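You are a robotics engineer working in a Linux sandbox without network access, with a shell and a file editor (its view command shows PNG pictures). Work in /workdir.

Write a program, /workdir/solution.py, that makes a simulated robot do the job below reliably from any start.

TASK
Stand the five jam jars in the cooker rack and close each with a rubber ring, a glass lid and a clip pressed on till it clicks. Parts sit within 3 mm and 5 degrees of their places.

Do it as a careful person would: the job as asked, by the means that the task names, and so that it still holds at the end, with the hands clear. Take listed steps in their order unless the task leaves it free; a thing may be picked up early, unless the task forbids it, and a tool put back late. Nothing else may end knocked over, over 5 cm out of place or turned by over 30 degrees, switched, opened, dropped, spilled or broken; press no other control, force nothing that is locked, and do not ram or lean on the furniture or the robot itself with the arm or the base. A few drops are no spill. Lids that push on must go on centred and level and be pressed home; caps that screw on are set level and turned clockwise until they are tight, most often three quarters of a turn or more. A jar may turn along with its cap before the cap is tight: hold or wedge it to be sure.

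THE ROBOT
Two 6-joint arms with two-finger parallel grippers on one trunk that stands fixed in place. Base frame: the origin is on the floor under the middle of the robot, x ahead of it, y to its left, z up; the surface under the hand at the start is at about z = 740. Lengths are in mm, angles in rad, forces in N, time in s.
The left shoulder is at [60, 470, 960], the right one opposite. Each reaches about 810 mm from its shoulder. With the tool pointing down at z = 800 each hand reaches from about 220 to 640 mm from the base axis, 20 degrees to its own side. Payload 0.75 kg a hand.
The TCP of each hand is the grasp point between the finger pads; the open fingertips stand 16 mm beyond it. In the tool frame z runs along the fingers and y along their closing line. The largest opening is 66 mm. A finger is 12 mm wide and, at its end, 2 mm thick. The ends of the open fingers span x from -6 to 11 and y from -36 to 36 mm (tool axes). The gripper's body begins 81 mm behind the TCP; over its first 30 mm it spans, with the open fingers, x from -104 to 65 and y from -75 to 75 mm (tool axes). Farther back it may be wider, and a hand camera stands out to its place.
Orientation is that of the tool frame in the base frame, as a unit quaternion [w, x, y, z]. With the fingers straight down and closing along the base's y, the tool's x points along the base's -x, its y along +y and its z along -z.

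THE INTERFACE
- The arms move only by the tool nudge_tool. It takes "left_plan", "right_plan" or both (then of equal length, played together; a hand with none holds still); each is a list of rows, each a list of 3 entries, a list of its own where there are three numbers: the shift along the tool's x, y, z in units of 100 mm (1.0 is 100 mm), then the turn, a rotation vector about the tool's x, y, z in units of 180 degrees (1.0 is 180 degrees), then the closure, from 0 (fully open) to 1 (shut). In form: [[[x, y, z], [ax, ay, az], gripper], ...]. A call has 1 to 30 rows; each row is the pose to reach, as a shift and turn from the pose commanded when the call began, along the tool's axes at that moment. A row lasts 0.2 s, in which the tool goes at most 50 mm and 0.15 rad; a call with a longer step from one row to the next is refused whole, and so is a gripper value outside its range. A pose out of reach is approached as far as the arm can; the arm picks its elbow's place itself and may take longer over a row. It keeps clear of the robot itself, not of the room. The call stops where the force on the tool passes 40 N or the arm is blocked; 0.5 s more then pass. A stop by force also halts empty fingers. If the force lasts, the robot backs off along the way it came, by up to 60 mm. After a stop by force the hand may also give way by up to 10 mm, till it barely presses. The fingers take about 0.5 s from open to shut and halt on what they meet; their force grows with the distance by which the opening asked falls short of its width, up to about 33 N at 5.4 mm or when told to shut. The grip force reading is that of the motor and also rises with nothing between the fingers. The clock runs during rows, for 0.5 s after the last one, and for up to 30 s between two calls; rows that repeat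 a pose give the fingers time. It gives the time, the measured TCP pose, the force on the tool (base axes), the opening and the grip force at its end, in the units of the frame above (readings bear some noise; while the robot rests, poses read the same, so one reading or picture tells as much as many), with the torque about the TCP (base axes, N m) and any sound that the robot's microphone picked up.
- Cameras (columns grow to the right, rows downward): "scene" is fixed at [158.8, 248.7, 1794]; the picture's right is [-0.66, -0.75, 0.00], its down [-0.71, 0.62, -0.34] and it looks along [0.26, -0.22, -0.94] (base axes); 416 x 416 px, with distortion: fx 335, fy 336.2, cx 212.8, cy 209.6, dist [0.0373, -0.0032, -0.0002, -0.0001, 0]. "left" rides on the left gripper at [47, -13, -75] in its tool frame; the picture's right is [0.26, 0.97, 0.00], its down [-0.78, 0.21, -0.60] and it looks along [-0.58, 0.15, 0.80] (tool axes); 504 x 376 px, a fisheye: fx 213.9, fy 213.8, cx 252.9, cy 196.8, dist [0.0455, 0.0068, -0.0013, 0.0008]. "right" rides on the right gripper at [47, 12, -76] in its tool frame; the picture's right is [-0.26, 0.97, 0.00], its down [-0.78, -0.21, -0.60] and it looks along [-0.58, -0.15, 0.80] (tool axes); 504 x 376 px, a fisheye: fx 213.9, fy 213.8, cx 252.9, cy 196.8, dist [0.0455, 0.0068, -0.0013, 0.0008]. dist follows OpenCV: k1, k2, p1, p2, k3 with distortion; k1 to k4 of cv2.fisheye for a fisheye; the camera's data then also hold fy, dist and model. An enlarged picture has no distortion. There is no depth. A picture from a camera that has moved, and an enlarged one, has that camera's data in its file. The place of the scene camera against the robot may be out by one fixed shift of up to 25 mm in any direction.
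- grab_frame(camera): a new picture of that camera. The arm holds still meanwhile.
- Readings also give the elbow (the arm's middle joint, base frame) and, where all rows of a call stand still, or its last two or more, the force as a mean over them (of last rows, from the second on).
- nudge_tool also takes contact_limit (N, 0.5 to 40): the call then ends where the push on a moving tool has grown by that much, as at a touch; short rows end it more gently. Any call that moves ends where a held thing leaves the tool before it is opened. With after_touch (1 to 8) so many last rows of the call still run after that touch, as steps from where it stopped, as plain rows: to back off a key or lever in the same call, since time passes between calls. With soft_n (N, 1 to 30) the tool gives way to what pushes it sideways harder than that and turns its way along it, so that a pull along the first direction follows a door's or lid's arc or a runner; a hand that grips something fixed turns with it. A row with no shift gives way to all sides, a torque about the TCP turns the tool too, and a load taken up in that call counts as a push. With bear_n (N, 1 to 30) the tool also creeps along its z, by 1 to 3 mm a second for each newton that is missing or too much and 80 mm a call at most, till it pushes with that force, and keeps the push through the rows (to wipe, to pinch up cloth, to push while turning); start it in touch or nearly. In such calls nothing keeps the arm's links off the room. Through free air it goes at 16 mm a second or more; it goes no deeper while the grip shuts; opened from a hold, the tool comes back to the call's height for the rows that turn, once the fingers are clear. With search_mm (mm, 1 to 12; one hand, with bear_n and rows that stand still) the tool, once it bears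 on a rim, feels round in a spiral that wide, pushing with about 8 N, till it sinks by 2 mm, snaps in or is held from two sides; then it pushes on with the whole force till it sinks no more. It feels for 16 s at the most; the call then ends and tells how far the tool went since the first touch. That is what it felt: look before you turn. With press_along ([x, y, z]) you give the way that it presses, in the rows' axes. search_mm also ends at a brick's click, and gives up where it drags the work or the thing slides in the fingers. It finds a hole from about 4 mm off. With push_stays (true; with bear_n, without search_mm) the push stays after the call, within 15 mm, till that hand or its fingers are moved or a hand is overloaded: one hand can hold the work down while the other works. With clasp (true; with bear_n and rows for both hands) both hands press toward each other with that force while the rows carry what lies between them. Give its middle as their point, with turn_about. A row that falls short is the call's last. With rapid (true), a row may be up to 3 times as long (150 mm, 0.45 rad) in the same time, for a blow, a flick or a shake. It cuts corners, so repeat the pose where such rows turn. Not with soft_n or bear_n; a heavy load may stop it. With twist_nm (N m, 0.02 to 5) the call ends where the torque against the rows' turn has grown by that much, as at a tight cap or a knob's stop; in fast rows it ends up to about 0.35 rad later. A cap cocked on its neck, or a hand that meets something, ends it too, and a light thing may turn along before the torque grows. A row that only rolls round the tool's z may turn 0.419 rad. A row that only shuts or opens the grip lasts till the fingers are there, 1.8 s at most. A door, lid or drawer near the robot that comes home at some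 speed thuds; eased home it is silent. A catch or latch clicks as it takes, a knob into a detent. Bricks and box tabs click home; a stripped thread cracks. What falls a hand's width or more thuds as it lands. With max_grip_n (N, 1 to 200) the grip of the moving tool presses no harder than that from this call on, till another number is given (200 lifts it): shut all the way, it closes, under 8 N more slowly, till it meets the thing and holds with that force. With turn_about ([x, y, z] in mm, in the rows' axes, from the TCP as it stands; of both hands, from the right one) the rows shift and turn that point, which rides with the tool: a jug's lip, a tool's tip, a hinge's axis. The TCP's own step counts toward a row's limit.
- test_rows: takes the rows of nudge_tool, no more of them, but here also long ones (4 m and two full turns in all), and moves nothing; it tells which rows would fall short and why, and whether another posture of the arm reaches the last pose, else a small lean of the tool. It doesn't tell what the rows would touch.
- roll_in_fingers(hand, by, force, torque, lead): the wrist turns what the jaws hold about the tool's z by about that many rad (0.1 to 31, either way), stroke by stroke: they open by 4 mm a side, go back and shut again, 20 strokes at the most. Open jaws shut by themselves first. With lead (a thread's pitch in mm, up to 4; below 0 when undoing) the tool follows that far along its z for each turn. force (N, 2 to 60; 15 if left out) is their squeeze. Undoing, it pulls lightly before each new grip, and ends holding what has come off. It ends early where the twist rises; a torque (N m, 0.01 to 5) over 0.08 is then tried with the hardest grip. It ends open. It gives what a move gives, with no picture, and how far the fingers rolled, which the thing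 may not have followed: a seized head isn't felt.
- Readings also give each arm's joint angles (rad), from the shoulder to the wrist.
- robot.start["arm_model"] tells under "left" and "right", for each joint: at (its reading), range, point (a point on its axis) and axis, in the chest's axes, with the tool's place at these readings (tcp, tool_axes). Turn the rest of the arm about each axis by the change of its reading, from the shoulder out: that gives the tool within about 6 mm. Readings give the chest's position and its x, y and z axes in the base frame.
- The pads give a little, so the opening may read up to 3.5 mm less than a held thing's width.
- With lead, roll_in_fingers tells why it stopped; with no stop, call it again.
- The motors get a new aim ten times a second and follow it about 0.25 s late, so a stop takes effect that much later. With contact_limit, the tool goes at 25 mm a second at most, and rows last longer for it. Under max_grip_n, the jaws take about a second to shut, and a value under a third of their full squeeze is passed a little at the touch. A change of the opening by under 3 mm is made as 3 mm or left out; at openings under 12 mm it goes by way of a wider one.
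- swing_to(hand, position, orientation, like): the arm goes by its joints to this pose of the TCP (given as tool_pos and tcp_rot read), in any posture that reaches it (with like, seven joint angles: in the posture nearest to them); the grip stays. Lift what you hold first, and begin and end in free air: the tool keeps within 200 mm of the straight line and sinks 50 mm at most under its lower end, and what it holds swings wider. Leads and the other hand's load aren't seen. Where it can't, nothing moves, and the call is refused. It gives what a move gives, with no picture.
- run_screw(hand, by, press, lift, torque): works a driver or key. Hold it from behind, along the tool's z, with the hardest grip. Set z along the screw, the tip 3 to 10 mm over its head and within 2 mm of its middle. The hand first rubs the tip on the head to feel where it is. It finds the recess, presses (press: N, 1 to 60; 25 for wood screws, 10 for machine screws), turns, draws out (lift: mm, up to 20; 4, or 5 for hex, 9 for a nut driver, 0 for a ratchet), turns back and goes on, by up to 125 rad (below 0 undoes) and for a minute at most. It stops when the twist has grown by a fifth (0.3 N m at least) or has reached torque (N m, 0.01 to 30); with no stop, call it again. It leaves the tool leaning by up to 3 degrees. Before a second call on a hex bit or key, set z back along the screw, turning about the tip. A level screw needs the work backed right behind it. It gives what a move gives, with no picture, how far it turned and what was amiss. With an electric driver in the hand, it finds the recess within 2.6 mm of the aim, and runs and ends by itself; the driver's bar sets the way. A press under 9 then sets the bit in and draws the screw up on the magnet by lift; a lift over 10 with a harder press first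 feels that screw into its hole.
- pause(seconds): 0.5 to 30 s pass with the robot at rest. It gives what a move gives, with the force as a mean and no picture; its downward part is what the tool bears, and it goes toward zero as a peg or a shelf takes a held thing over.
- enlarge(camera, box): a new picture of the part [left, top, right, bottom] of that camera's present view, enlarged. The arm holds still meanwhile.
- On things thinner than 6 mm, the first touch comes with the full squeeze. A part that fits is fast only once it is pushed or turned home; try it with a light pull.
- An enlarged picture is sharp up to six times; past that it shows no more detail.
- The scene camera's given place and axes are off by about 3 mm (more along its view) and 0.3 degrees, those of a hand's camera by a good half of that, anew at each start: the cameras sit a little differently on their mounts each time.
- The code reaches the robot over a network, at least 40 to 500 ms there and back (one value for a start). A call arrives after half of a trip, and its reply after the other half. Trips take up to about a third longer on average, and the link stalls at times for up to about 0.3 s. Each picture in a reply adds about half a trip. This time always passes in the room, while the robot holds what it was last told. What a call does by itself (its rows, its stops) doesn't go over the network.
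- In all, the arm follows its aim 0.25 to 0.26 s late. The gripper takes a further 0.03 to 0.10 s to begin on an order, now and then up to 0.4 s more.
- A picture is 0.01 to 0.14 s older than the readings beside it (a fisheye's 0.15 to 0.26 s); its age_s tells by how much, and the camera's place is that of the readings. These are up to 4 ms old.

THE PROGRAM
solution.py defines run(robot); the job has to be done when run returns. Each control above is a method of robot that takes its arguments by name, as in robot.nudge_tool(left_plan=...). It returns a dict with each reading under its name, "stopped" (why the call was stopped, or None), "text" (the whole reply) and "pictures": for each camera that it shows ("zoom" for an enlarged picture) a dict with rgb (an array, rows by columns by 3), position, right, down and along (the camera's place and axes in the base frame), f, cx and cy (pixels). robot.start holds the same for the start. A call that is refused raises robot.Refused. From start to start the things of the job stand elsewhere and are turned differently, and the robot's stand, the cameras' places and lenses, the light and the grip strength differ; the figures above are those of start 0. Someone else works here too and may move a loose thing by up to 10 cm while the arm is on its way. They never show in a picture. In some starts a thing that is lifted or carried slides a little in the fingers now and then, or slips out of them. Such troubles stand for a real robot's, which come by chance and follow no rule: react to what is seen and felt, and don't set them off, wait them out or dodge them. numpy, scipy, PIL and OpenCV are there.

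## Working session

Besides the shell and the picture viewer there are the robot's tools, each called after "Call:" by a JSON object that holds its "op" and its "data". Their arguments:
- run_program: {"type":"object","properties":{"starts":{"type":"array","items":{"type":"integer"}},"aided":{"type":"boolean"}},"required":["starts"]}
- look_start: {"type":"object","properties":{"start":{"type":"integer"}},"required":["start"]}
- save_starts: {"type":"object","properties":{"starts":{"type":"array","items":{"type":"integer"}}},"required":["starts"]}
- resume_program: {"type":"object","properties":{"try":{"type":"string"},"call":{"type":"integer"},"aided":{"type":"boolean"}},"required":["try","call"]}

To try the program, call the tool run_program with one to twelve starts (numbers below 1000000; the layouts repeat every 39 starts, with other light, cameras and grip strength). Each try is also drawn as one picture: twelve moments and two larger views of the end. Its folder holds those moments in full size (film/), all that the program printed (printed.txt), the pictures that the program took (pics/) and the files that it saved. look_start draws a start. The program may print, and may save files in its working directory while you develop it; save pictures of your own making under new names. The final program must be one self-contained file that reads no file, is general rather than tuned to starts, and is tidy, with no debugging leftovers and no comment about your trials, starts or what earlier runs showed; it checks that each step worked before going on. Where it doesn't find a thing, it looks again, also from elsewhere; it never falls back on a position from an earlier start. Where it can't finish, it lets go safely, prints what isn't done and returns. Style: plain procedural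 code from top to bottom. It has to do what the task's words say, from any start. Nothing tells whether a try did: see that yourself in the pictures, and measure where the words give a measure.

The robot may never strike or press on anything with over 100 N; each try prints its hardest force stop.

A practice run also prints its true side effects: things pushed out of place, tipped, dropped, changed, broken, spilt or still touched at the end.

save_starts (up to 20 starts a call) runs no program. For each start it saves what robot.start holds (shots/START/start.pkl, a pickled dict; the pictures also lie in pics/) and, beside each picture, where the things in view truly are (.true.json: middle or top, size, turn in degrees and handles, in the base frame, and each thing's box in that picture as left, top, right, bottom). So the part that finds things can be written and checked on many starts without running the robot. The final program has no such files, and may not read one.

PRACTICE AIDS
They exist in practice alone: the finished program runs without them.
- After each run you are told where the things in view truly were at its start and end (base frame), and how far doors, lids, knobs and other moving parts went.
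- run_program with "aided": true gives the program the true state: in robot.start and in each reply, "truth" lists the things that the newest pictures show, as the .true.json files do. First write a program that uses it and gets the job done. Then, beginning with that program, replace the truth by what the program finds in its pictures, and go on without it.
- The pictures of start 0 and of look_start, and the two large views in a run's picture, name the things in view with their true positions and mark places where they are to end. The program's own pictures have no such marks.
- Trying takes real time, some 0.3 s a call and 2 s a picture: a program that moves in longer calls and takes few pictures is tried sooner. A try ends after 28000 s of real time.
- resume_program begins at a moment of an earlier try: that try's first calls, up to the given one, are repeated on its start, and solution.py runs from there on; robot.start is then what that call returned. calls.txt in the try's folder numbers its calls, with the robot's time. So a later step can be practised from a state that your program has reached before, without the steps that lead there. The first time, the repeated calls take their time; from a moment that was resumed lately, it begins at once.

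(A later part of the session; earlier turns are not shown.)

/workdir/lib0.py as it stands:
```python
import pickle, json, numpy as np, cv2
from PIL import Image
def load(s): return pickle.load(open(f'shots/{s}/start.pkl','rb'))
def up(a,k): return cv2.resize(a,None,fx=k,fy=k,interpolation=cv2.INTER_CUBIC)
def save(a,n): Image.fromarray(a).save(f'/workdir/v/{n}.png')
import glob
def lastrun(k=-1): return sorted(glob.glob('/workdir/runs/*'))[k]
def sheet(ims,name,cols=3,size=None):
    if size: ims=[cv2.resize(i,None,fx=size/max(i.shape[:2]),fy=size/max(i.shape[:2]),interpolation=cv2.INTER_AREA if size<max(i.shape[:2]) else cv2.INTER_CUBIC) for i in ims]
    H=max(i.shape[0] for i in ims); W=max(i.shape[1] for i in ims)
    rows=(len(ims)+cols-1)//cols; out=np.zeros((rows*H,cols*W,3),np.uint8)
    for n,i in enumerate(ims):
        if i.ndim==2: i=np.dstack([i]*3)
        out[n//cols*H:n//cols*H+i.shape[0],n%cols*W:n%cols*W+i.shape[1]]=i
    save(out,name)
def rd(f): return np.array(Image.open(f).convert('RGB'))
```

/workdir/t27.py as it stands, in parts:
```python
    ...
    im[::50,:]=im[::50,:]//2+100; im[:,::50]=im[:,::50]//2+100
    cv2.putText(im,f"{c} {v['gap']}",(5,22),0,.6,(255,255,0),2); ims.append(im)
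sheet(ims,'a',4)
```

```bash
cd /workdir && for s in 0 1 4 6; do echo "== $s"; grep -v "under\|room" runs/023_start$s/out.txt | awk '/MOVE ring/{p=1} /MOVE lid/{p=0} p' | cut -c1-130 | head -64; done
```

```text
== 0
[303] MOVE ring right 20 26 1.25 [ 583.3 -220.6  760. ] -> [512.8  44.6 808. ] seat
[310]   sight ring 0.97 [ 0.4 -0.3 -0.3] deg [0. 0. 0.]
[317] grip ring 10.4 miss [-1.1 -0.4 -1.5] F [-1.8 -0.8  1.1]
[319]   held ring 0.94 [0.3 0.7 1. ] deg [ 0.2 -0.7  0.6]
[324]   held ring 1.0 [-0.2  0.1  0.1] deg [ 0.1 -0.1  0.5]
[328] down True miss [ 0.3 -0.1  0.6] F [-3.9 -3.   2.2]
[332]   sight ring 0.98 [0.7 0.5 0.5] deg [0. 0. 0.]
[332] MOVE ring right 20 26 1.45 [ 580.2 -307.3  760. ] -> [554.3 -34.4 808. ] seat
[337]   sight ring 0.97 [-0.2  0.3 -0.2] deg [0. 0. 0.]
[343] grip ring 11.1 miss [-0.  -0.4 -0.5] F [-4.8 -2.   2.1]
[345]   held ring 0.44 [ 0.4 -0.5 -1.4] deg [1.4 1.5 0.2]
[345]     HELD WIDE ring 0.94 [-0.7  0.9 -9.2] deg [10.3 14.4  1.3]
[350]   held ring 0.95 [-0.1  0.8 -0. ] deg [-0.4 -0.1  0.6]
[354] down False miss [1.3 1.6 4.4] F [-0.7  0.7  4. ]
[356]   held ring 0.68 [-0.7 -1.5 -1.1] deg [ 0.3 -1.4 -0.5]
[361]   held ring 0.89 [ 0.2 -0.8  0. ] deg [-0.  -0.3 -0.7]
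[365] down True miss [-0.7  0.1  2. ] F [-3.2 -2.7  4.2]
[369]   sight ring 0.99 [-0.3  1.3  0.5] deg [0. 0. 0.]
[369] MOVE ring right 20 26 0.5 [ 500.6 -347.   760. ] -> [423.8  31.8 808. ] seat
[374]   sight ring 0.97 [-0.5 -0.3 -0.2] deg [0. 0. 0.]
[380] grip ring 10.9 miss [-0.7 -0.1 -1.1] F [-1.4 -0.7  1.9]
[382]   held ring 1.0 [0.1 0.  0.3] deg [-0.6 -0.2 -0.1]
[387]   held ring 0.84 [-0.5  0.7  0.4] deg [ 0.1 -0.2  1. ]
[391] down True miss [1.2 0.5 1.5] F [0.8 1.9 5.4]
[395]   sight ring 0.97 [ 1.8 -0.1  0.8] deg [0. 0. 0.]
[395] MOVE ring right 20 26 0.45 [ 577.7 -392.3  760. ] -> [492.7 -98.8 808. ] seat
[400]   sight ring 0.98 [-0.3 -0.6  0.3] deg [0. 0. 0.]
[406] grip ring 11.6 miss [0.3 1.1 0. ] F [-1.7 -0.1  1.8]
[408]   held ring 0.96 [ 0.3  0.5 -0. ] deg [-0.2 -0.5  0.4]
[413]   held ring 1.0 [ 0.1 -0.4  0.1] deg [-0.3 -0.1  0.2]
[418] down True miss [1.1 0.2 1.1] F [-0.2 -0.4  2.2]
[422]   sight ring 0.97 [1.2 0.9 0.7] deg [0. 0. 0.]
[422] MOVE ring right 20 26 0.56 [ 501.7 -261.5  760. ] -> [411.1 -58.3 808. ] seat
[427]   sight ring 0.98 [ 1.3 -0.3 -0.1] deg [0. 0. 0.]
[433] grip ring 11.4 miss [ 0.3  0.8 -1.3] F [-2.2 -0.7  1.9]
[435]   held ring 0.95 [-0.2  0.3  0.1] deg [-0.5 -0.1  0.7]
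[440]   held ring 1.0 [ 0.2  0.1 -0.1] deg [-0.1 -0.3  0.1]
[445] down True miss [-0.9  1.   0.3] F [-0.2  0.6  3. ]
[449]   sight ring 0.97 [-0.6  1.3  0.2] deg [0. 0. 0.]
[449] kept state
== 1
[304] MOVE ring right 20 26 1.72 [ 582.5 -244.7  760. ] -> [559.5  -5.6 808. ] seat
[311]   sight ring 0.99 [-0.  -0.1  0.1] deg [0. 0. 0.]
[318] grip ring 11.3 miss [-0.3 -0.3  0.3] F [-1.3 -1.   1.7]
[320]   held ring 0.92 [ 0.2  0.4 -0.1] deg [-0.2 -1.1  0.5]
[325]   held ring 0.95 [0.7 0.4 0.5] deg [-0.3  0.3 -0.3]
[329] down True miss [0.8 1.  0.4] F [0.9 2.7 3.2]
[333]   sight ring 0.99 [1.  1.2 0.1] deg [0. 0. 0.]
[333] MOVE ring right 20 26 0.87 [ 586.1 -330.6  760. ] -> [583.1 -89.8 808. ] seat
[338]   sight ring 0.98 [-0.3 -0.2 -0. ] deg [0. 0. 0.]
[344] grip ring 11.9 miss [ 0.7 -0.9  0.4] F [-1.8 -1.2  3. ]
[346]   held ring 0.86 [-0.3 -0.4  0.3] deg [-0.8 -0.5 -0.7]
[351]   held ring 0.89 [-0.3  0.4  0.1] deg [0.3 0.  0.6]
[355] down True miss [1.3 1.1 2.2] F [1.3 0.1 3.7]
[359]   sight ring 0.98 [1.5 0.2 0.1] deg [0. 0. 0.]
[359] MOVE ring right 8 26 1.04 [ 508.3 -377.   760. ] -> [468.1  -0.  808. ] seat
[364]   sight ring 0.97 [ 0.4 -0.6 -0.5] deg [0. 0. 0.]
[370] grip ring 11.2 miss [ 0.1  0.1 -0.4] F [0.6 0.1 2.6]
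[372]   held ring 0.95 [-0.3 -0.3  0.2] deg [-0.3 -0.1  0. ]
[377]   held ring 0.68 [-2.7 -0.1  1.2] deg [ 0.8 -1.6 -0.3]
[382] down True miss [0.6 0.  0.2] F [2.  0.9 1.4]
[386]   sight ring 0.96 [ 2.5  0.7 -0.2] deg [0. 0. 0.]
[386] MOVE ring right 20 26 0.28 [ 588.3 -416.1  760. ] -> [ 509.8 -138.9  808. ] seat
[391]   sight ring 0.98 [ 1.1 -0.5 -0.1] deg [0. 0. 0.]
[399] grip ring 11.3 miss [ 0.2 -0.7 -0.4] F [-3.5 -0.4  1.6]
[401]   held ring 0.85 [-0.1 -0.1  0.3] deg [ 0.  -0.7  0.6]
[401]     HELD WIDE ring 0.92 [ 1.5 -0.3 -0.7] deg [-0.  -1.5 -0. ]
[406]   held ring 0.63 [-1.  -0.7 -2.3] deg [-1.5  1.8  0.6]
[410] down True miss [ 0.5 -0.7 -0.4] F [ 0.8 -0.1  2. ]
[414]   sight ring 0.97 [ 0.4 -0.8  0.2] deg [0. 0. 0.]
[414] MOVE ring right 20 26 0.96 [ 504.5 -291.5  760. ] -> [437. -86. 808.] seat
[419]   sight ring 0.98 [ 0.2  0.2 -0.1] deg [0. 0. 0.]
[425] grip ring 11.2 miss [0.9 0.5 0.2] F [-0.4 -0.2  1.4]
[427]   held ring 0.79 [ 2.  -0.7  0.9] deg [-0.1 -0.6 -0.5]
[427]     HELD WIDE ring 0.83 [-0.8  0.5  4.3] deg [ 5.1 -4.6  0.5]
[432]   held ring 0.72 [ 0.2 -1.2 -0.3] deg [-0.6  0.4 -2.1]
[432]     HELD WIDE ring 0.96 [-1.6  0.6 -1.3] deg [-1.   4.5  1.2]
[436] down False miss [2.5 1.6 4.3] F [-2.5 -1.7  8.3]
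[438]   held ring 0.75 [-0.2  0.4  0.7] deg [ 0.5 -1.3 -0.3]
[438]     HELD WIDE ring 0.96 [-1.8  0.7  7.7] deg [ 2.6 -9.6  0.4]
[443]   held ring 0.63 [-0.8  0.9  0.6] deg [ 0.8 -0.8  0.6]
[443]     HELD WIDE ring 0.73 [-0.4 -0.1  3.8] deg [ 2.2 -6.7 -0.6]
[447] down True miss [-0.3  0.7  2.4] F [0.8 0.7 6.1]
[451]   sight ring 0.97 [ 0.1  1.5 -0.4] deg [0. 0. 0.]
[451] kept state
== 4
[321] MOVE ring right 20 26 0.86 [ 517.6 -336.   760. ] -> [446.2  25.7 808. ] seat
[328]   sight ring 0.96 [-0.2  0.3 -0.6] deg [0. 0. 0.]
[334] grip ring 11.2 miss [ 1.5 -0.2 -0.4] F [-1.3 -0.9  1.2]
[336]   held ring 0.85 [ 1.2 -0.   1.2] deg [-0.5 -0.1  0.1]
[341]   held ring 0.0 [-0.  0.  0.] deg [0. 0. 0.]
[343]   held ring 0.0 [0. 0. 0.] deg [0. 0. 0.]
[343] PUT FAILED True
[357] rack seen [-0.  -0.4  0. ] -0.08
[357]   sight ring 0.97 [-1.9 -3.6 -5.2] deg [-12.9  11.8   0. ]
[357] MOVE ring right 20 26 0.89 [ 517.4 -335.7  759.4] -> [446.2  25.7 808. ] seat
[361]   sight ring 0.99 [ 3.4 -2.8  1.5] deg [3.5 5.  0.1]
[367] grip ring 11.4 miss [-0.2 -1.5 -2.3] F [-2.  -0.9  1.6]
[369]   held ring 0.85 [ 0.8 -1.1  0.5] deg [-0.3 -0.2 -0.3]
[374]   held ring 0.9 [-0.1  0.   0. ] deg [-0.   0.1 -0.2]
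[378] down True miss [0.  0.4 0.8] F [-2.  -3.   4.4]
[382]   sight ring 0.99 [-0.2  0.1  1.8] deg [0. 0. 0.]
[382] MOVE ring right 20 26 0.93 [ 534.7 -252.4  760. ] -> [494.2 -50.3 808. ] seat
[387]   sight ring 0.99 [ 0.1 -0.5 -0.2] deg [0. 0. 0.]
[395] grip ring 11.8 miss [0.4 0.2 1.4] F [-3.  -1.5  1.9]
[397]   held ring 0.96 [-0.5 -0.2  0.4] deg [-0.4 -0.5 -0.8]
[402]   held ring 0.6 [1.5 0.6 1.4] deg [-1.   0.3  1. ]
[409] STOP stopped in row 3 (right hand): the held thing left the tool; the commanded pose is now the measured one
[409] down False miss [-0.2  0.2 -1.3] F [-0.5 -1.5  1.3]
[409] PUT FAILED False
[422] rack seen [ 0.2 -0.2  0. ] -0.12
[422]   sight ring 0.97 [ 0.8 -0.7 -0.7] deg [0. 0. 0.]
[422] MOVE ring right 20 26 1.04 [ 432.  -362.9  760. ] -> [494.2 -50.3 808. ] seat
[426]   sight ring 0.97 [-0.1 -0.2 -0. ] deg [0. 0. 0.]
[432] grip ring 11.4 miss [ 0.1 -0.9 -0.4] F [0.8 0.5 2.3]
[434]   held ring 0.84 [-0.5 -0.3  1.2] deg [-1.1 -0.8 -0.6]
[439]   held ring 0.91 [ 0.4  0.6 -0.1] deg [-0.2 -0.5  1. ]
[445] down True miss [-0.2 -0.3  0.8] F [-0.8 -0.4  4.6]
[449]   sight ring 0.99 [-0.  -0.6  1. ] deg [0. 0. 0.]
[449] MOVE ring right 8 26 0.71 [ 499.1 -420.5  760. ] -> [359.1   4.7 808. ] seat
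[454]   sight ring 0.97 [ 0.1 -0.6 -0.5] deg [0. 0. 0.]
[460] grip ring 9.9 miss [ 0.1 -0.2 -1.2] F [-0.8 -0.4  1.5]
[462]   held ring 0.53 [0.9 2.1 2.8] deg [-0.7 -2.5  1.1]
[462]     HELD WIDE ring 0.67 [-4.9  1.3  1.9] deg [-1.  -9.7  0.6]
[467]   held ring 0.62 [-1.5  0.3  0.8] deg [-0.4 -1.2  0.4]
[471] down False miss [0.6 1.6 4.3] F [0.2 0.4 8.5]
[473]   held ring 0.38 [-2.   3.  -0.6] deg [-0.2 -0.8  0.9]
[473]     HELD WIDE ring 0.62 [-6.2 -2.1 -9.8] deg [ 0.5 11.8  0. ]
[478]   held ring 0.71 [-1.1 -1.5 -1.8] deg [0.6 2.2 0.9]
[483] down True miss [-0.6  0.5 -1.1] F [1.  2.2 1.4]
[487]   sight ring 0.72 [ 2.1 -0.7 -2.4] deg [  0.   0. 180.]
[501] rack seen [ 0.1 -0.2  0. ] 0.11
[501]   sight ring 0.94 [ 1.4 -3.3 -3. ] deg [0. 0. 0.]
[501] MOVE ring right 8 26 0.74 [ 448.8 -278.6  760. ] -> [359.1   4.7 808. ] seat
[505]   sight ring 0.97 [-0.7 -0.7  0. ] deg [0. 0. 0.]
[511] grip ring 11.2 miss [ 0.6  0.7 -1.2] F [0.2 0.2 2.9]
[513]   held ring 0.95 [ 0.6 -0.1 -0.1] deg [-0.1 -0.6  0.1]
[518]   held ring 1.0 [ 0.4  0.3 -0.3] deg [ 0.3 -0.5 -0.1]
[523] down True miss [ 0.2  0.8 -0.7] F [-0.4 -0.2  2.2]
[527]   sight ring 0.97 [-0.5  1.   0.6] deg [0. 0. 0.]
[527] NO MOVE ring [array([552.1, -39.6, 740. ])]
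[527] NO MOVE ring [array([552.1, -39.6, 740. ])]
[527] NO MOVE ring [array([552.1, -39.6, 740. ])]
[527] NO MOVE ring [array([552.1, -39.6, 740. ])]
[527] NO MOVE ring [array([552.1, -39.6, 740. ])]
[527] NO MOVE ring [array([552.1, -39.6, 740. ])]
== 6
[321] MOVE ring right 32 26 1.9 [ 540.3 -286.4  760. ] -> [474.3  92.1 808. ] seat
[328]   sight ring 0.98 [ 0.1 -0.4 -0.5] deg [0. 0. 0.]
[334] grip ring 10.4 miss [-0.7 -1.2 -1.4] F [-1.9 -1.3  2.7]
[336]   held ring 0.73 [-0.1  0.2  0.6] deg [-0.3 -0.6  0.8]
[341]   held ring 0.7 [-1.1  1.  -1.6] deg [-2.2 -0.   2.2]
[341]     HELD WIDE ring 0.81 [ 0.6  1.5 -0.8] deg [ 0.1 -0.7 -0.3]
[346] down True miss [1.3 1.3 3.6] F [-0.7 -2.   3.1]
[350]   sight ring 0.97 [ 0.7 -0.2  0.5] deg [0. 0. 0.]
[350] MOVE ring right 20 26 1.44 [ 623.6 -321.5  760. ] -> [531.4  24.7 808. ] seat
[355]   sight ring 0.97 [-1.  -0.2 -0.4] deg [0. 0. 0.]
[362] grip ring 10.6 miss [-0.8 -0.5 -1. ] F [0.  0.1 2.5]
[364]   held ring 0.85 [-0.  -0.2  0.6] deg [ 0.2 -0.8 -0.1]
[369]   held ring 0.95 [-0.1  0.2 -0. ] deg [-0.5 -0.7 -0.1]
[374] down False miss [1.2 0.8 4.9] F [-1.6 -0.8  4. ]
[376]   held ring 0.95 [-0.2  0.1  0.6] deg [ 0.4 -0.7  0.6]
[381]   held ring 1.0 [ 0.1  0.  -0.2] deg [-0.5 -0.2  0.7]
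[387] down False miss [1.5 2.  4.6] F [-1.2 -0.2  7.7]
[389]   held ring 0.5 [-0.5 -0.9 -1. ] deg [-0.8 -1.   1.1]
[389]     HELD WIDE ring 0.89 [ -1.8   0.9 -10.4] deg [-9.6 10.3  0.9]
[394]   held ring 0.82 [-1.6 -0.7  1.6] deg [ 1.3 -2.4 -0.1]
[394]     HELD WIDE ring 0.86 [-2.2 -1.1  2.4] deg [ 3.4 -1.   0. ]
[400] down True miss [-1.2  1.3  1.8] F [-5.1 -5.1  4.4]
[404]   sight ring 0.97 [-0.6  2.2  0.3] deg [0. 0. 0.]
[404] MOVE ring right 20 26 0.36 [ 531.1 -201.5  760. ] -> [389.4  60.4 808. ] seat
[409]   sight ring 0.97 [-0.2  0.3 -0.2] deg [0. 0. 0.]
[415] grip ring 11.8 miss [-0.1  1.   0.4] F [-1.7 -1.   1.6]
[417]   held ring 0.92 [ 0.1 -0.5  0. ] deg [ 0.5 -0.3 -0.5]
[417]     HELD WIDE ring 0.96 [ -0.2  -0.2 -14.9] deg [-13.8  14.    0.5]
[422]   held ring 0.71 [0.3 1.1 2.8] deg [-0.1 -0.8  0.5]
[422]     HELD WIDE ring 0.86 [ -0.2   0.3 -14.1] deg [-11.1  20.2  -0.4]
[426] down True miss [ 0.2 -1.  -1.8] F [-0.7 -2.8  2.1]
[430]   sight ring 0.76 [ 0.6  0.1 -2.7] deg [  -0.   -0. -150.]
[442] rack seen [-0.2 -0.2  0. ] -0.35
[442]   sight ring 0.79 [-0.3  0.6  1.1] deg [0. 0. 0.]
[442] MOVE ring right 20 26 0.24 [ 605.2 -150.7  760. ] -> [389.4  60.4 808. ] seat
[448]   sight ring 0.98 [ 0.5  0.2 -0. ] deg [0. 0. 0.]
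[454] grip ring 12.3 miss [0.7 0.1 2.7] F [-1.8 -1.3  2.7]
[456]   held ring 0.93 [-0.3 -0.2 -0.4] deg [ 0.5 -0.5  0.6]
[461]   held ring 0.59 [-1.3  3.2  2.7] deg [ 1.2 -1.6  1.2]
[461]     HELD WIDE ring 0.73 [-2.4  1.6  3.6] deg [ 0.9 -0.5  0.9]
[466] down False miss [1.2 2.3 4.9] F [-1.5 -2.3  7.2]
[468]   held ring 0.57 [ 0.   1.8 -0.6] deg [-1.7  1.3  0.2]
[473]   held ring 0.66 [ 0.2  0.6 -1.8] deg [-0.4  2.4  0.4]
[473]     HELD WIDE ring 0.72 [-0.1  0.2 -4.7] deg [-2.9  6.5 -0.1]
[477] down True miss [-0.2  0.3 -1.3] F [0.5 0.9 2.3]
[481]   sight ring 0.99 [ 0.2 -0.3 -0. ] deg [0. 0. 0.]
[481] MOVE ring right 20 26 0.47 [ 614.1 -235.8  760. ] -> [482.7 -50.6 808. ] seat
[486]   sight ring 0.96 [-0.3 -0.5 -0.1] deg [0. 0. 0.]
[492] grip ring 10.9 miss [ 0.5 -0.  -1.1] F [-2.3 -1.2  0.8]
[494]   held ring 0.9 [0.9 0.6 0.3] deg [-0.8  0.5  0.8]
[499]   held ring 0.95 [-0.2  0.2  0. ] deg [0.1 0.  0. ]
[503] down True miss [ 0.7 -0.1 -0.8] F [-0.6 -0.3  3. ]
[507]   sight ring 0.97 [ 0.8  0.5 -0.4] deg [0. 0. 0.]
[507] NO MOVE ring [array([313.9,  82.7, 740. ])]
[507] NO MOVE ring [array([313.9,  82.7, 740. ])]
[507] NO MOVE ring [array([313.9,  82.7, 740. ])]
```

```bash
cd /workdir && python3 - <<'E'
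import pickle
from lib0 import *
V=pickle.load(open('runs/023_start6/views.pkl','rb'))
ims=[]
for c in (409,417,422,430,442,448):
    v=[v for v in V if v['call']==c][0]; im=v['rgb'].copy(); cv2.putText(im,f"{c} {v['gap']}",(5,22),0,.7,(255,255,0),2); ims.append(im)
sheet(ims,'a',3,500)
E
```

```text
(no output)
```

View /workdir/v/a.png

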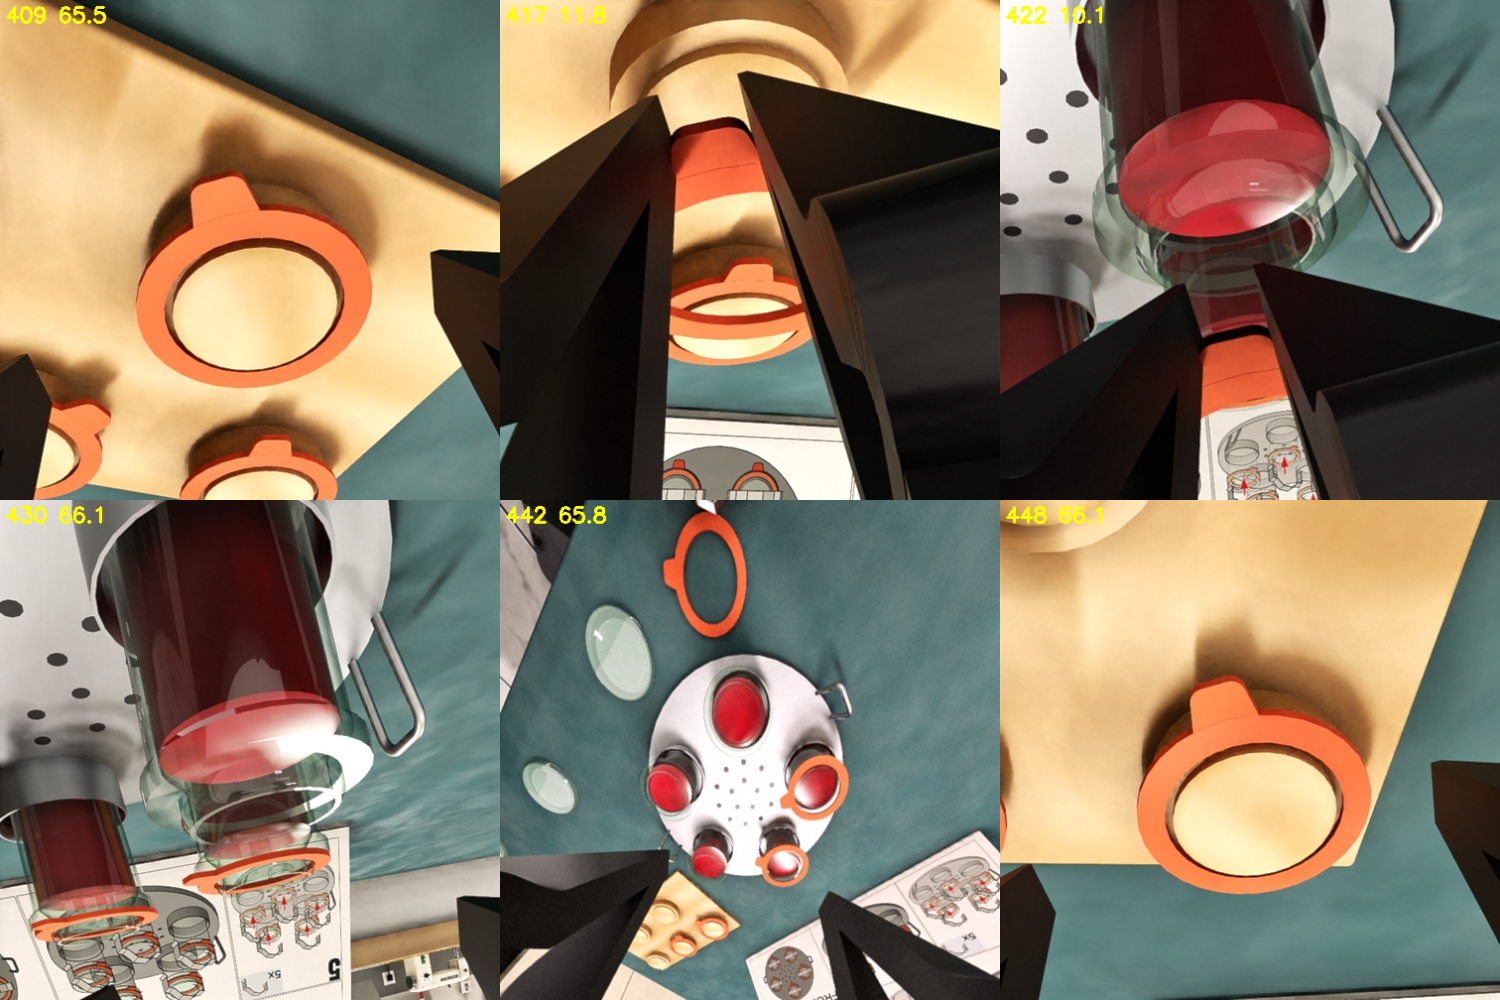

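```bash
cd /workdir && grep -n "max_grip" -B12 -A6 runs/020_start6/solution.py | head -90; cat exp/common_old.py | head -70; cat runs/012_start6/out.txt | head -50
```

```text
293-    for height in entry + np.array([10, 1, 0, -1, -2]):
294-        if not free or (height <= entry and (apart(miss(), 0 * UP) < 0.9 or miss()[2] < entry - 1.5)):
295-            break
296-        free = follow(robot, hand, [by_wrist(hand, raised(goal, min(height, miss()[2] - 0.7)), point)], 4)
297-    for height in np.linspace(entry, 0, 2 + int(entry // 13))[1:]:
298-        free = free and follow(robot, hand, [by_wrist(hand, raised(goal, height), point)], 4, touching=True) and miss()[2] < height + 5
299-    return free
300-
301-
302-def set_gap(robot, hand, gap, force=200):
303-    """Ask the fingers for this opening, with no more than this force, and wait for them."""
304-    closure = float(np.clip(1 - gap / 66.0, 0, 1))
305:    return send(robot, hand, [ARM[hand]["sent"]] * 3, [closure] * 3, max_grip_n=force)
306-
307-
308-def swing(robot, hand, q):
309-    """Move the arm by its joints, through free air."""
310-    arm = ARM[hand]
311-    q = q + lag_for(hand, q, np.sign(q - arm["q"]))
def tip_pose(point,axes,depth):
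    lean=np.arcsin(-axes[2,0]); x=3.85+4.1*np.clip(lean/0.5,-1,1)
    p=point-axes@[x,0,16]; low=min((axes@[xx,0,16])[2] for xx in (-1.35,9))+p[2]
    return p+UP*(point[2]-depth-low),axes
def up(p,h): return p[0]+h*UP,p[1]
def goto(robot,h,pose,z=880):
    t=true_pose(h)
    if t[0][2]<z-5: follow(robot,h,[(at_height(t[0],z),t[1])])
    swing(robot,h,(at_height(pose[0],max(z,pose[0][2])),pose[1])); follow(robot,h,[pose]); n=NCALL[0]; e=true_pose(h)[0]-pose[0]; ok=settle(robot,h,pose); say('goto',e,ok,NCALL[0]-n,true_pose(h)[0]-pose[0])
def relook(robot,h,kind,p,within=15):
    v=look(robot,h,np.vstack([circle(p,36+within),circle(p+UP*HEIGHT[kind],36+within)]),2); f=spot(v,kind,p,within,1); say('relook',kind,[(round(q,2),x[0]) for q,x in f]); return f[0][1],v
def down(robot,h,pose,step=8):
    follow(robot,h,[up(pose,4)],step=step); e=true_pose(h)[0]-pose[0]; follow(robot,h,[pose],step=step); say('down',e,true_pose(h)[0]-pose[0],'F',ARM[h]['force'])
def rel(a,b): return a[1].T@(b[0]-a[0]),a[1].T@b[1]
def comp(a,b): return a[0]+a[1]@b[0],a[1]@b[1]
def inv(a): return -a[1].T@a[0],a[1].T
def inhand(robot,h,kind,held,spread=(3,3,3,.1,.1,0)):
    p=comp(true_pose(h),held); v=look(robot,h,placed(p,outline_of(kind)[0]),22); v['part']=p
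    p2,q=fit_outline(v,outline_of(kind),comp(tool_of(v,h),held),spread,kind=='clip'); v['fit']=p2; v['kind']=kind
    h2=rel(tool_of(v,h),p2); say('inhand',kind,round(q,2),h2[0]-held[0],np.degrees(turn_vector(h2[1]@held[1].T)),'gap',ARM[h]['gap']); return h2
def grip(robot,h,gap,**o):
    r=set_gap(robot,h,gap,**o); say('grip',gap,'->',r[h+'_finger_gap'],r[h+'_grasp_force']); return r
def move_round(robot,h,kind,p,target,lean,gz,gap,drop,sw=0,above=30):
    TAG[0]=kind
    ax=aim(heading(p-shoulder(h))+sw,lean); goto(robot,h,up(tip_pose(p+gz*UP,ax,0),45)); part,v=relook(robot,h,kind,p)
    g=tip_pose(part[0]+gz*UP,ax,0); settle(robot,h,up(g,HEIGHT[kind]-gz+8)); down(robot,h,g); grip(robot,h,gap)
    held=rel(true_pose(h),part); follow(robot,h,[up(g,25)],step=10); held=inhand(robot,h,kind,held)
    ax2=aim(heading(target-shoulder(h))+sw,lean); g2=(target-ax2@held[0],ax2)
    goto(robot,h,up(g2,above),z=925 if kind=='jar' else 880); held=inhand(robot,h,kind,held); g2=(target-ax2@held[0],ax2); settle(robot,h,up(g2,above-8))
    down(robot,h,up(g2,drop)); inhand(robot,h,kind,held); grip(robot,h,66); follow(robot,h,[up(g2,45)],step=12)
    v=look(robot,h,np.vstack([circle(target,40),circle(target+UP*HEIGHT[kind],40)])); p2,q=fit_outline(v,outline_of(kind),(target,np.eye(3)),[3,3,3,.1,.1,0]); v['fit']=p2; v['kind']=kind
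    say('placed',kind,round(q,2),p2[0]-target,np.degrees(p2[1][:2,2])); return p2
[131] [[530.   25.5 748. ]
 [472.6  94.  748. ]
 [389.8  60.5 748. ]
 [396.  -28.6 748. ]
 [482.7 -50.2 748. ]] [396.  -28.6 748. ]
[139] goto [ 1.  -0.7  0.8] True 5 [-0.3  0.3 -0.8]
[140] relook jar [(0.77, array([418.5, 231.2, 740. ]))]
[147] down [-0.7 -0.2  4.9] [-0.8  0.2 -1.7] F [-1.5 -0.1  0.7]
[148] grip 0 -> 54.9 33.2
[150] inhand jar 0.81 [ 0.2  0.4 -0.4] [ 0.1  0.4 -0. ] gap 54.9
[160] goto [-2.8 -0.3 -6.5] False 6 [-1.4 -1.   0.7]
[161] inhand jar 0.85 [-0.2 -0.1  0.1] [ 0.1 -0.2 -0.1] gap 54.9
[169] down [ 0.1 -1.1  5. ] [-0.  -1.4  1.2] F [-0.1 -0.1  0.2]
[170] inhand jar 0.81 [0.2 0.3 0. ] [-0.2  0.2  0.1] gap 54.9
[171] grip 66 -> 65.8 0.1
[173] placed jar 0.79 [ 0.7 -1.3  0.5] [ 0.5 -0.6]
[176] kept state
[182] goto [-0.4  0.9  2.5] True 3 [0.1 0.  0.3]
[183] relook ring [(0.96, array([ 531.6, -201.5,  760. ]))]
[188] down [ 0.1 -0.1  3.8] [1.  0.4 0.9] F [-1.1 -1.7  1.4]
[189] grip 54 -> 54.0 0.7
[191] inhand ring 0.98 [-2.2  0.3  1. ] [-0.3 -0.5  0.1] gap 54.0
[198] goto [0.1 2.2 1.6] True 3 [-0.5 -0.3  0.3]
[199] inhand ring 0.98 [-0.1 -0.   0.2] [ 0.1 -0.2 -0. ] gap 54.0
[203] down [0.4 1.3 4.7] [-0.1  1.1  2.3] F [0.5 0.1 1.9]
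[204] inhand ring 0.98 [ 0.1 -0.   0.1] [ 0.2  1.6 -0.1] gap 54.0
[205] grip 66 -> 66.1 0.1
[207] placed ring 0.97 [-0.   0.  -0.4] [-0.  -0.4]
[207] kept state
[214] goto [3.1 2.3 2.5] True 3 [ 0.3 -0.5  0.6]
[215] relook lid [(0.81, array([ 431.8, -230.4,  740. ]))]
[221] down [1.  0.5 3.5] [0.4 0.9 1.3] F [-0.1  1.2  0.6]
[222] grip 50 -> 54.6 31.7
[224] inhand lid 0.73 [-0.   0.1  0.2] [ 0.  -0.2 -0. ] gap 54.6
[234] goto [-1.4  1.9 -2.1] False 6 [-0.3 -0.3  1.1]
[235] inhand lid 0.79 [ 0.  0. -0.] [ 0.   0.1 -0. ] gap 54.6
[239] down [-0.9 -0.2  5.3] [-0.5  0.3 -0.5] F [0.1 0.2 1.5]
[240] inhand lid 0.92 [-0.1 -0.1  0. ] [ 0.2 -0.2 -0.1] gap 54.6
[241] grip 66 -> 65.5 0.1
[243] placed lid 0.85 [0.6 0.5 0.4] [0.1 0.5]
[246] kept state
[246] real 115.65 cpu 2.15
```

```bash
cd /workdir && for r in 019 020 021; do echo "== $r"; grep -v "under\|room" runs/${r}_start6/out.txt | awk '/MOVE ring/{p=1} /MOVE lid/{p=0} p' | cut -c1-150 | head -48; done; grep -n "ring" runs/020_start6/solution.py | sed -n 1,60p | cut -c1-220 | grep -i "grip\|squeeze\|hold\|force\|TIP"
```

```text
== 019
[278] MOVE ring right 32 66 2.32 [ 605.7 -149.5  760. ] -> [532.1  25.2 808. ] seat
[285]   sight ring 0.96 [ 0.7 -0.5 -0.3] deg [  0.   0. 151.]
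[290] grip ring 52.9 miss [2.2 1.  2.2] F [-2.6 -1.3  2. ]
[292]   held ring 0.35 [ 2.2 -0.5  1.9] deg [0.9 8.  0.1]
[295] TAKE FAILED
[295] MOVE ring right 32 66 2.37 [ 606.4 -149.9  759.7] -> [532.1  25.2 808. ] seat
[300] TAKE FAILED
[300] MOVE ring right 32 66 2.42 [ 624.4 -321.1  760. ] -> [532.1  25.2 808. ] seat
[305]   sight ring 0.96 [-0.4 -0.2 -0.8] deg [  0.   0. 165.]
[305] TAKE FAILED
[305] MOVE ring right 32 66 2.46 [ 540.6 -286.4  760. ] -> [532.1  25.2 808. ] seat
[310]   sight ring 0.96 [ 0.7 -0.4 -0.6] deg [  -0.   -0. -171.]
[317] grip ring 55.2 miss [-0.3  0.2 -2.4] F [-0.  -0.1  1.6]
[318] STOP stopped in row 4 (right hand): the held thing left the tool; the commanded pose is now the measured one
[318] TEXT stopped in row 4 (right hand): the held thing left the tool; the commanded pose is now the measured one
[321] TAKE FAILED
[321] MOVE ring right 32 66 2.48 [ 614.  -235.8  760. ] -> [532.1  25.2 808. ] seat
[326]   sight ring 0.96 [ 0.7 -0.  -0.4] deg [  -0.   -0. -151.]
[331] grip ring 54.9 miss [1.9 0.6 1.4] F [-2.8 -1.6  1.5]
[332] STOP stopped in row 4 (right hand): the held thing left the tool; the commanded pose is now the measured one
[332] TEXT stopped in row 4 (right hand): the held thing left the tool; the commanded pose is now the measured one
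[335] TAKE FAILED
[335] MOVE ring right 32 66 2.52 [ 531.2 -201.7  760. ] -> [532.1  25.2 808. ] seat
[340]   sight ring 0.97 [ 0.7  0.8 -0.2] deg [  0.   0. 133.]
[340] TAKE FAILED
[340] MOVE ring right 20 66 1.45 [ 531.9 -200.9  759.8] -> [484.7 -51.9 808. ] seat
[345]   sight ring 0.96 [ 0.1 -0.3 -0.1] deg [  0.   0. 107.]
[345] TAKE FAILED
[345] MOVE ring right 20 66 1.48 [ 532.  -201.2  759.6] -> [484.7 -51.9 808. ] seat
[350]   sight ring 0.96 [-0.1  0.1 -0.5] deg [  0.   0. 149.]
[356] STOP stopped in row 3 (right hand): the held thing left the tool; the commanded pose is now the measured one
[356] TEXT stopped in row 3 (right hand): the held thing left the tool; the commanded pose is now the measured one
[356] grip ring 53.2 miss [-0.   0.4 -0.1] F [-1.4 -1.   2.7]
[358]   held ring 0.35 [ 4.2  1.4 -0.8] deg [-6.5  4.4  0.2]
[361] TAKE FAILED
[361] MOVE ring right 20 66 1.59 [ 541.3 -286.8  759.4] -> [484.7 -51.9 808. ] seat
[366]   sight ring 0.96 [-0.2  0.8 -0.4] deg [  -0.   -0. -175.]
[372] grip ring 54.9 miss [ 0.2  0.7 -0.5] F [-2.3 -1.3  1.8]
[373] STOP stopped in row 4 (right hand): the held thing left the tool; the commanded pose is now the measured one
[373] TEXT stopped in row 4 (right hand): the held thing left the tool; the commanded pose is now the measured one
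[376] TAKE FAILED
[376] MOVE ring right 20 66 1.6 [ 531.9 -201.2  759.2] -> [484.7 -51.9 808. ] seat
[381]   sight ring 0.65 [ 3.7  2.8 -1.6] deg [  0.   0. 137.]
[389] grip ring 54.9 miss [ 0.6 -0.5 -0.6] F [-1.7 -1.3  1.3]
[390] STOP stopped in row 5 (right hand): the held thing left the tool; the commanded pose is now the measured one
[390] TEXT stopped in row 5 (right hand): the held thing left the tool; the commanded pose is now the measured one
[393] TAKE FAILED
[393] MOVE ring right 20 66 1.6 [ 624.  -321.3  759.2] -> [484.7 -51.9 808. ] seat
== 020
== 021
884:TIP_HEIGHT = {"jar": 48.0, "ring": -1.5, "lid": 2.0, "clip": 7.0}
964:    """The cost of each turn of a hold about the part: none for glass, a ring has its tab, a clip allows no turn."""
1018:GRIP = {"jar": 0, "ring": 53.5, "lid": 0, "clip": 0}
1135:    goal = raised(goal, max(0, end[0][2] - lowest_tip(goal)) * (kind == "ring") - 1.0)
1242:    for part,(gap,force,tab) in zip(rings,((0,2,0),(0,5,0),(0,12,0),(0,200,1),(54.5,200,0))):
```

```bash
cd /workdir && sed -n 1236,1270p runs/020_start6/solution.py; cat runs/020_start6/out.txt | cut -c1-200; sed -n '/^def main/,$p' runs/021_start6/solution.py; cat runs/021_start6/out.txt | cut -c1-200; python3 - <<'E'
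import pickle
from lib0 import *
V=pickle.load(open('runs/020_start6/views.pkl','rb')); print([v['call'] for v in V])
ims=[]
for v in V[:16]:
    im=v['rgb'].copy(); cv2.putText(im,f"{v['call']} {v['gap']}",(5,22),0,.9,(255,255,0),2); ims.append(im)
sheet(ims,'a',5,320)
E
```

```text
        a=pickle.load(open(p,'rb'))[0]
        if all(np.linalg.norm(a[h]['read'][0]-robot.start[h+'_tool_pos'])<4 for h in SIDE): restore(robot,p); return say('resumed',p)
    raise RuntimeError('no state')
def main(robot):
    resume(robot,'019_start6'); hand='right'; make_way_for(robot,hand); arm=ARM[hand]
    rings=sorted([p for p in PARTS if p['kind']=='ring'],key=lambda p:p['pose'][0][0])
    for part,(gap,force,tab) in zip(rings,((0,2,0),(0,5,0),(0,12,0),(0,200,1),(54.5,200,0))):
        TAG[0]=f'{gap},{force},{tab}'; say('---',TAG[0])
        az=heading(part['pose'][0]-shoulder(hand))
        goal=tips_at(part['pose'][0]-1.5*UP,aim(az,np.radians(25)))
        travel(robot,hand,raised(goal,HOVER),joints_to_reach(hand,goal))
        pose=sight(robot,hand,part); t=heading(pose[1][:,0]); say('tab',np.degrees(wrap(t-az)))
        if tab:
            a=t if abs(wrap(t-az))<np.pi/2 else t+np.pi
            goal=tips_at(pose[0]+35*flat(t)-2.5*UP,aim(a,np.radians(25))); set_gap(robot,hand,30)
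        else:
            a=min(az+np.radians(np.arange(-60,61,10)),key=lambda a:tab_cost(a-t)+abs(a-az)*.1)
            goal=tips_at(pose[0]-2.5*UP,aim(a,np.radians(25)))
        say('margin',joint_margin(joints_to_reach(hand,goal)))
        follow(robot,hand,[raised(goal,40)],20)
        lower(robot,hand,goal,7,FINGERTIP.mean(0)); say('miss',true_pose(hand)[0]-goal[0])
        pts=circle(pose[0],42); look(robot,hand,pts)
        r=set_gap(robot,hand,gap,force); say('grip',r[hand+'_finger_gap'],r[hand+'_grasp_force'])
        r=send(robot,hand,[arm['sent']]*4); say('grip',r[hand+'_finger_gap'],r[hand+'_grasp_force'])
        look(robot,hand,pts); held=composed(inverted(true_pose(hand)),pose)
        follow(robot,hand,[raised(true_pose(hand),25)],6); r=LOG[-1]['rep']; say('lifted',r[hand+'_finger_gap'],r[hand+'_grasp_force'])
        in_hand(look(robot,hand,pts+25*UP),'ring',held)
        lower(robot,hand,raised(goal,1),5,FINGERTIP.mean(0)); let_go(robot,hand,30 if tab else 66); set_gap(robot,hand,66)
[278] resumed /workdir/runs/019_start6/state_278.pkl
[281] --- 0,2,0
[285]   sight ring 0.96 [ 1.2  0.8 -0.2] deg [  0.   0. 133.]
[285] tab -164.66
[285] margin 0.19
[290] miss [-0.3  0.2  0.5]
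[292] grip 54.0 3.7
[293] grip 54.0 2.6
[295] STOP stopped in row 5 (right hand): the held thing left the tool; the commanded pose is now the measured one
[295] TEXT stopped in row 5 (right hand): the held thing left the tool; the commanded pose is now the measured one
[295] lifted 43.1 0.1
[296]   held ring 0.33 [-0.6  0.4 -2.5] deg [-1.3 -3.8  0.1]
[306] --- 0,5,0
[311]   sight ring 0.97 [ 16.3 -15.8  -0.3] deg [  -0.   -0. -171.]
[311] tab 152.09
[311] margin 0.13
[319] miss [2.4 1.1 0. ]
[321] grip 55.7 5.0
[322] grip 55.7 5.5
[324] STOP stopped in row 5 (right hand): the held thing left the tool; the commanded pose is now the measured one
[324] TEXT stopped in row 5 (right hand): the held thing left the tool; the commanded pose is now the measured one
[324] lifted 26.3 0.1
[325]   held ring 0.26 [-2.8 -3.3 -4.7] deg [ 2.7 -1.1  0.1]
[335] --- 0,12,0
[340]   sight ring 0.98 [13.2  6.6 -0.2] deg [  0.   0. 151.]
[340] tab 172.57
[340] margin 0.22
[346] miss [-0.7 -0.2  0.1]
[348] grip 55.2 10.0
[349] grip 55.2 9.4
[351] STOP stopped in row 5 (right hand): the held thing left the tool; the commanded pose is now the measured one
[351] TEXT stopped in row 5 (right hand): the held thing left the tool; the commanded pose is now the measured one
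[351] lifted 33.3 0.2
[352]   held ring 0.34 [3.4 4.  4.5] deg [ 3.9 -1.1  0.2]
[362] --- 0,200,1
[367]   sight ring 0.95 [ 8.6 24.   0. ] deg [  -0.   -0. -151.]
[367] tab 130.08
[368] margin 0.26
[376] miss [1.2 1.5 3.4]
[378] grip 0.0 25.6
[379] grip 0.0 25.6
[381] lifted 0.0 26.0
[382]   held ring 0.15 [-3.8 -1.3 -4.3] deg [2.5 2.5 0. ]
[389] --- 54.5,200,0
[394]   sight ring 0.51 [ 6.2 17.7  0.4] deg [  0.   0. 165.]
[394] Traceback (most recent call last):
  File "solution.py", line 1226, in run
    try: main(robot)
         ~~~~^^^^^^^
  File "solution.py", line 1247, in main
    pose=sight(robot,hand,part); t=heading(pose[1][:,0]); say('tab',np.degrees(wrap(t-az)))
                                           ~~~~^^^
TypeError: 'NoneType' object is not subscriptable

[394] real 186.4 cpu 2.09
def main(robot):
    resume(robot,'019_start6'); hand='right'; make_way_for(robot,hand); arm=ARM[hand]
    rings=sorted([p for p in PARTS if p['kind']=='ring'],key=lambda p:p['pose'][0][0])
    for part,(gap,force,tab,deep) in zip(rings,((0,200,1,6),(0,3,0,6),(0,200,0,6),(54,200,0,6),(54,200,0,2))):
        TAG[0]=f'{gap},{force},{tab},{deep}'; say('---',TAG[0])
        az=heading(part['pose'][0]-shoulder(hand))
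        goal=tips_at(part['pose'][0]-1.5*UP,aim(az,np.radians(25)))
        travel(robot,hand,raised(goal,HOVER),joints_to_reach(hand,goal))
        pose=sight(robot,hand,part); t=heading(pose[1][:,0]); say('tab',np.degrees(wrap(t-az)))
        if tab:
            a=t if abs(wrap(t-az))<np.pi/2 else t+np.pi
            goal=tips_at(pose[0]+35*flat(t)-deep*UP,aim(a,np.radians(25))); set_gap(robot,hand,30)
        else:
            a=min(az+np.radians(np.arange(-60,61,10)),key=lambda a:tab_cost(a-t)+abs(a-az)*.1)
            goal=tips_at(pose[0]-deep*UP,aim(a,np.radians(25)))
        follow(robot,hand,[raised(goal,40)],20)
        lower(robot,hand,goal,deep+5,FINGERTIP.mean(0)); say('miss',true_pose(hand)[0]-goal[0])
        pts=circle(pose[0],44)
        r=set_gap(robot,hand,gap,force); say('grip',r[hand+'_finger_gap'],r[hand+'_grasp_force'])
        held=composed(inverted(true_pose(hand)),pose); p0=true_pose(hand)
        for up in (0,3,7,14,25):
            if up: follow(robot,hand,[raised(p0,up)],3)
            r=LOG[-1]['rep']; say('lifted',true_pose(hand)[0]-p0[0],r[hand+'_finger_gap'],r[hand+'_grasp_force'],arm['force'])
            h=in_hand(look(robot,hand,pts+(true_pose(hand)[0]-p0[0])),'ring',held)
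            if h is not None: say('     in tool',placed(h,[0,0,1]))
        if r[hand+'_grasp_force']>.4 and r[hand+'_finger_gap']>5: lower(robot,hand,raised(goal,1),5,FINGERTIP.mean(0))
        let_go(robot,hand,30 if tab else 66); set_gap(robot,hand,66)
[278] resumed /workdir/runs/019_start6/state_278.pkl
[281] --- 0,200,1,6
[285]   sight ring 0.96 [ 1.1  0.7 -0.6] deg [  0.   0. 133.]
[285] tab -164.66
[293] miss [-0.3  0.2 -0.5]
[294] grip 12.3 33.2
[294] lifted [0. 0. 0.] 12.3 33.2 [-1.4 -0.4  1.2]
[295]   held ring 0.4 [1.1 0.7 0.8] deg [-1.6 -0.2 -0. ]
[296] lifted [-1.2 -0.2  2.8] 12.3 32.8 [ 2.5  0.8 -3.3]
[297]   held ring 0.36 [1.9 1.2 0.4] deg [-2.  -0.5 -0. ]
[298] lifted [0.2 0.7 7.1] 12.3 33.2 [ 3.3  2.1 -3.1]
[299]   held ring 0.43 [ 4.  -1.9 -0.2] deg [ 1.4  0.3 -0. ]
[300] lifted [-0.8  0.9 12.9] 12.3 32.6 [ 1.2  0.2 -3.6]
[301]   held ring 0.34 [ 1.4 -2.2  1.1] deg [ 1.2  0.6 -0. ]
[302] lifted [-0.   0.6 24. ] 12.3 33.5 [ 2.3  1.1 -2. ]
[303]   held ring 0.38 [ 2.5 -1.   0.1] deg [1.  0.2 0. ]
[311] --- 0,3,0,6
[316]   sight ring 0.96 [ 0.5 -0.2 -0.6] deg [  -0.   -0. -171.]
[316] tab 150.09
[321] miss [-0.4  0.3 -1.8]
[322] grip 55.7 5.4
[322] lifted [0. 0. 0.] 55.7 5.4 [-3.3 -1.4  1.5]
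[323]   held ring 0.98 [-0.5  0.3  0.1] deg [-0.2  0.  -0. ]
[323]      in tool [ 4.8 -0.1  8.6]
[324] lifted [-0.8 -0.5  0.8] 55.7 5.6 [ 2.5  1.1 -3.1]
[325]   held ring 0.97 [-0.6  0.3  0.2] deg [ 0.1  0.2 -0. ]
[325]      in tool [ 4.9 -0.1  8.4]
[326] lifted [0.8 1.2 9.5] 54.3 2.8 [ 3.3  1.7 -2.4]
[327]   held ring 0.98 [-0.1  0.4 -6.4] deg [ 0.4 -0.2 -0. ]
[327]      in tool [ 7.2 -0.2 14.7]
[328] STOP stopped in row 4 (right hand): the held thing left the tool; the commanded pose is now the measured one
[328] TEXT stopped in row 4 (right hand): the held thing left the tool; the commanded pose is now the measured one
[328] lifted [ 0.2  0.2 15.6] 39.5 0.0 [ 0.9  1.2 -0.6]
[329]   held ring 0.33 [-0.6  4.  -3.6] deg [ 1.7 -1.5  0.1]
[330] lifted [ 4.1  0.5 35.5] 0.0 25.9 [ 0.4  0.1 -3. ]
[331]   held ring 0.37 [2.2 1.4 0.3] deg [5.  8.7 0.3]
[334] --- 0,200,0,6
[339]   sight ring 0.98 [ 0.6 -0.5 -0.5] deg [  0.   0. 151.]
[339] tab 172.57
[345] miss [ 1.  -0.9 -0.6]
[346] grip 54.6 33.5
[346] lifted [0. 0. 0.] 54.6 33.5 [-4.8 -3.   1. ]
[347]   held ring 0.99 [ 0.6 -1.   0.4] deg [-0.7 -0.1 -0. ]
[347]      in tool [ 5.  -0.1  9.2]
[348] lifted [-0.4 -0.   0.6] 54.6 32.5 [ 6.4  4.3 -2.4]
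[349]   held ring 0.99 [ 0.5 -1.   0.6] deg [-0.3 -0.1 -0. ]
[349]      in tool [ 5.  -0.1  9. ]
[350] lifted [-0.3  0.2  6.5] 53.8 32.9 [ 6.3  4.1 -2.5]
[351]   held ring 0.97 [ 0.3 -1.3 -3.1] deg [ 0.5  0.  -0. ]
[351]      in tool [ 6.9 -0.2 12.2]
[352] lifted [-0.3 -0.5 13.1] 23.8 31.9 [ 2.7  1.5 -2.6]
[353]   held ring 0.35 [-2.  -0.6 -6.1] deg [ 6.   1.5 -0.2]
[354] lifted [-0.  -0.4 24.3] 23.8 32.4 [ 3.4  1.5 -1.7]
[355]   held ring 0.42 [4.8 1.4 6.2] deg [-0.4  3.5 -0. ]
[365] --- 54,200,0,6
[370]   sight ring 0.96 [11.  -5.5 -0.4] deg [  -0.   -0. -151.]
[370] tab 128.08
[376] miss [-0.6  0.1  0.9]
[377] grip 54.3 2.5
[377] lifted [0. 0. 0.] 54.3 2.5 [-4.4 -2.1  2.4]
[378]   held ring 0.97 [-0.2  0.2 -0.2] deg [ 0.  -0.1 -0. ]
[378]      in tool [ 4.9 -0.1 11.2]
[379] lifted [-0.7  0.5  4. ] 53.8 1.3 [ 1.8  0.8 -2.6]
[380]   held ring 0.97 [ 0.1  0.2 -1.2] deg [-0.3 -0.5 -0. ]
[380]      in tool [ 5.  -0.1 12.3]
[381] lifted [1.  0.2 7.4] 53.8 0.1 [ 4.7  1.4 -1.9]
[382]   held ring 0.97 [ 0.3  0.2 -6.8] deg [-2.7 -0.9  0.1]
[382]      in tool [ 7.2 -0.1 17.5]
[383] lifted [ 0.8  1.7 16. ] 53.5 0.0 [ 6.   2.8 -2.7]
[384]   held ring 0.21 [-1.9 -2.4  0.7] deg [ 0.6 -5.1 -0.1]
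[385] lifted [ 1.6 -0.3 28.4] 53.5 0.0 [ 0.   0.1 -3. ]
[386]   held ring 0.16 [ 3.3 -1.   4.1] deg [-1.5  4.5 -0.1]
[389] --- 54,200,0,2
[394]   sight ring 0.96 [ 7.4 -5.9 -0.7] deg [  0.   0. 165.]
[394] tab -179.78
[402] miss [-0.6  0.3 -1.9]
[403] grip 55.2 5.7
[403] lifted [0. 0. 0.] 55.2 5.7 [-2.4 -0.6  1.4]
[404]   held ring 0.97 [-0.   0.1  0.3] deg [0.3 0.4 0. ]
[404]      in tool [ 5.2 -0.1 12.1]
[405] STOP stopped in row 4 (right hand): the held thing left the tool; the commanded pose is now the measured one
[405] TEXT stopped in row 4 (right hand): the held thing left the tool; the commanded pose is now the measured one
[405] lifted [ 1.  -0.6  4.6] 55.2 5.2 [ 4.6  1.3 -2.5]
[406]   held ring 0.98 [ 0.   0.1 -1.5] deg [ 0.7 -0.1  0. ]
[406]      in tool [ 5.9 -0.1 13.7]
[407] STOP stopped in row 3 (right hand): the held thing left the tool; the commanded pose is now the measured one
[407] TEXT stopped in row 3 (right hand): the held thing left the tool; the commanded pose is now the measured one
[407] lifted [ 6.1  0.7 23.8] 53.5 0.0 [-0.1 -0.5  0.1]
[408]   held ring 0.16 [ 1.7 -1.6  4.9] deg [2.6 4.9 0.1]
[409] lifted [ 4.9  0.9 23.4] 53.5 0.1 [ 0.2 -0.4  0.8]
[410]   held ring 0.18 [ 2.  -1.4  5.8] deg [2.5 4.5 0.1]
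[411] lifted [ 2.5  0.9 34.2] 53.5 0.1 [-0.9 -0.5 -2.1]
[412]   held ring 0.17 [ 0.2 -2.4  2.8] deg [-0.4  3.8 -0.1]
[415] real 179.34 cpu 2.93
[285, 291, 294, 296, 311, 320, 323, 325, 340, 347, 350, 352, 367, 377, 380, 382, 394]
```

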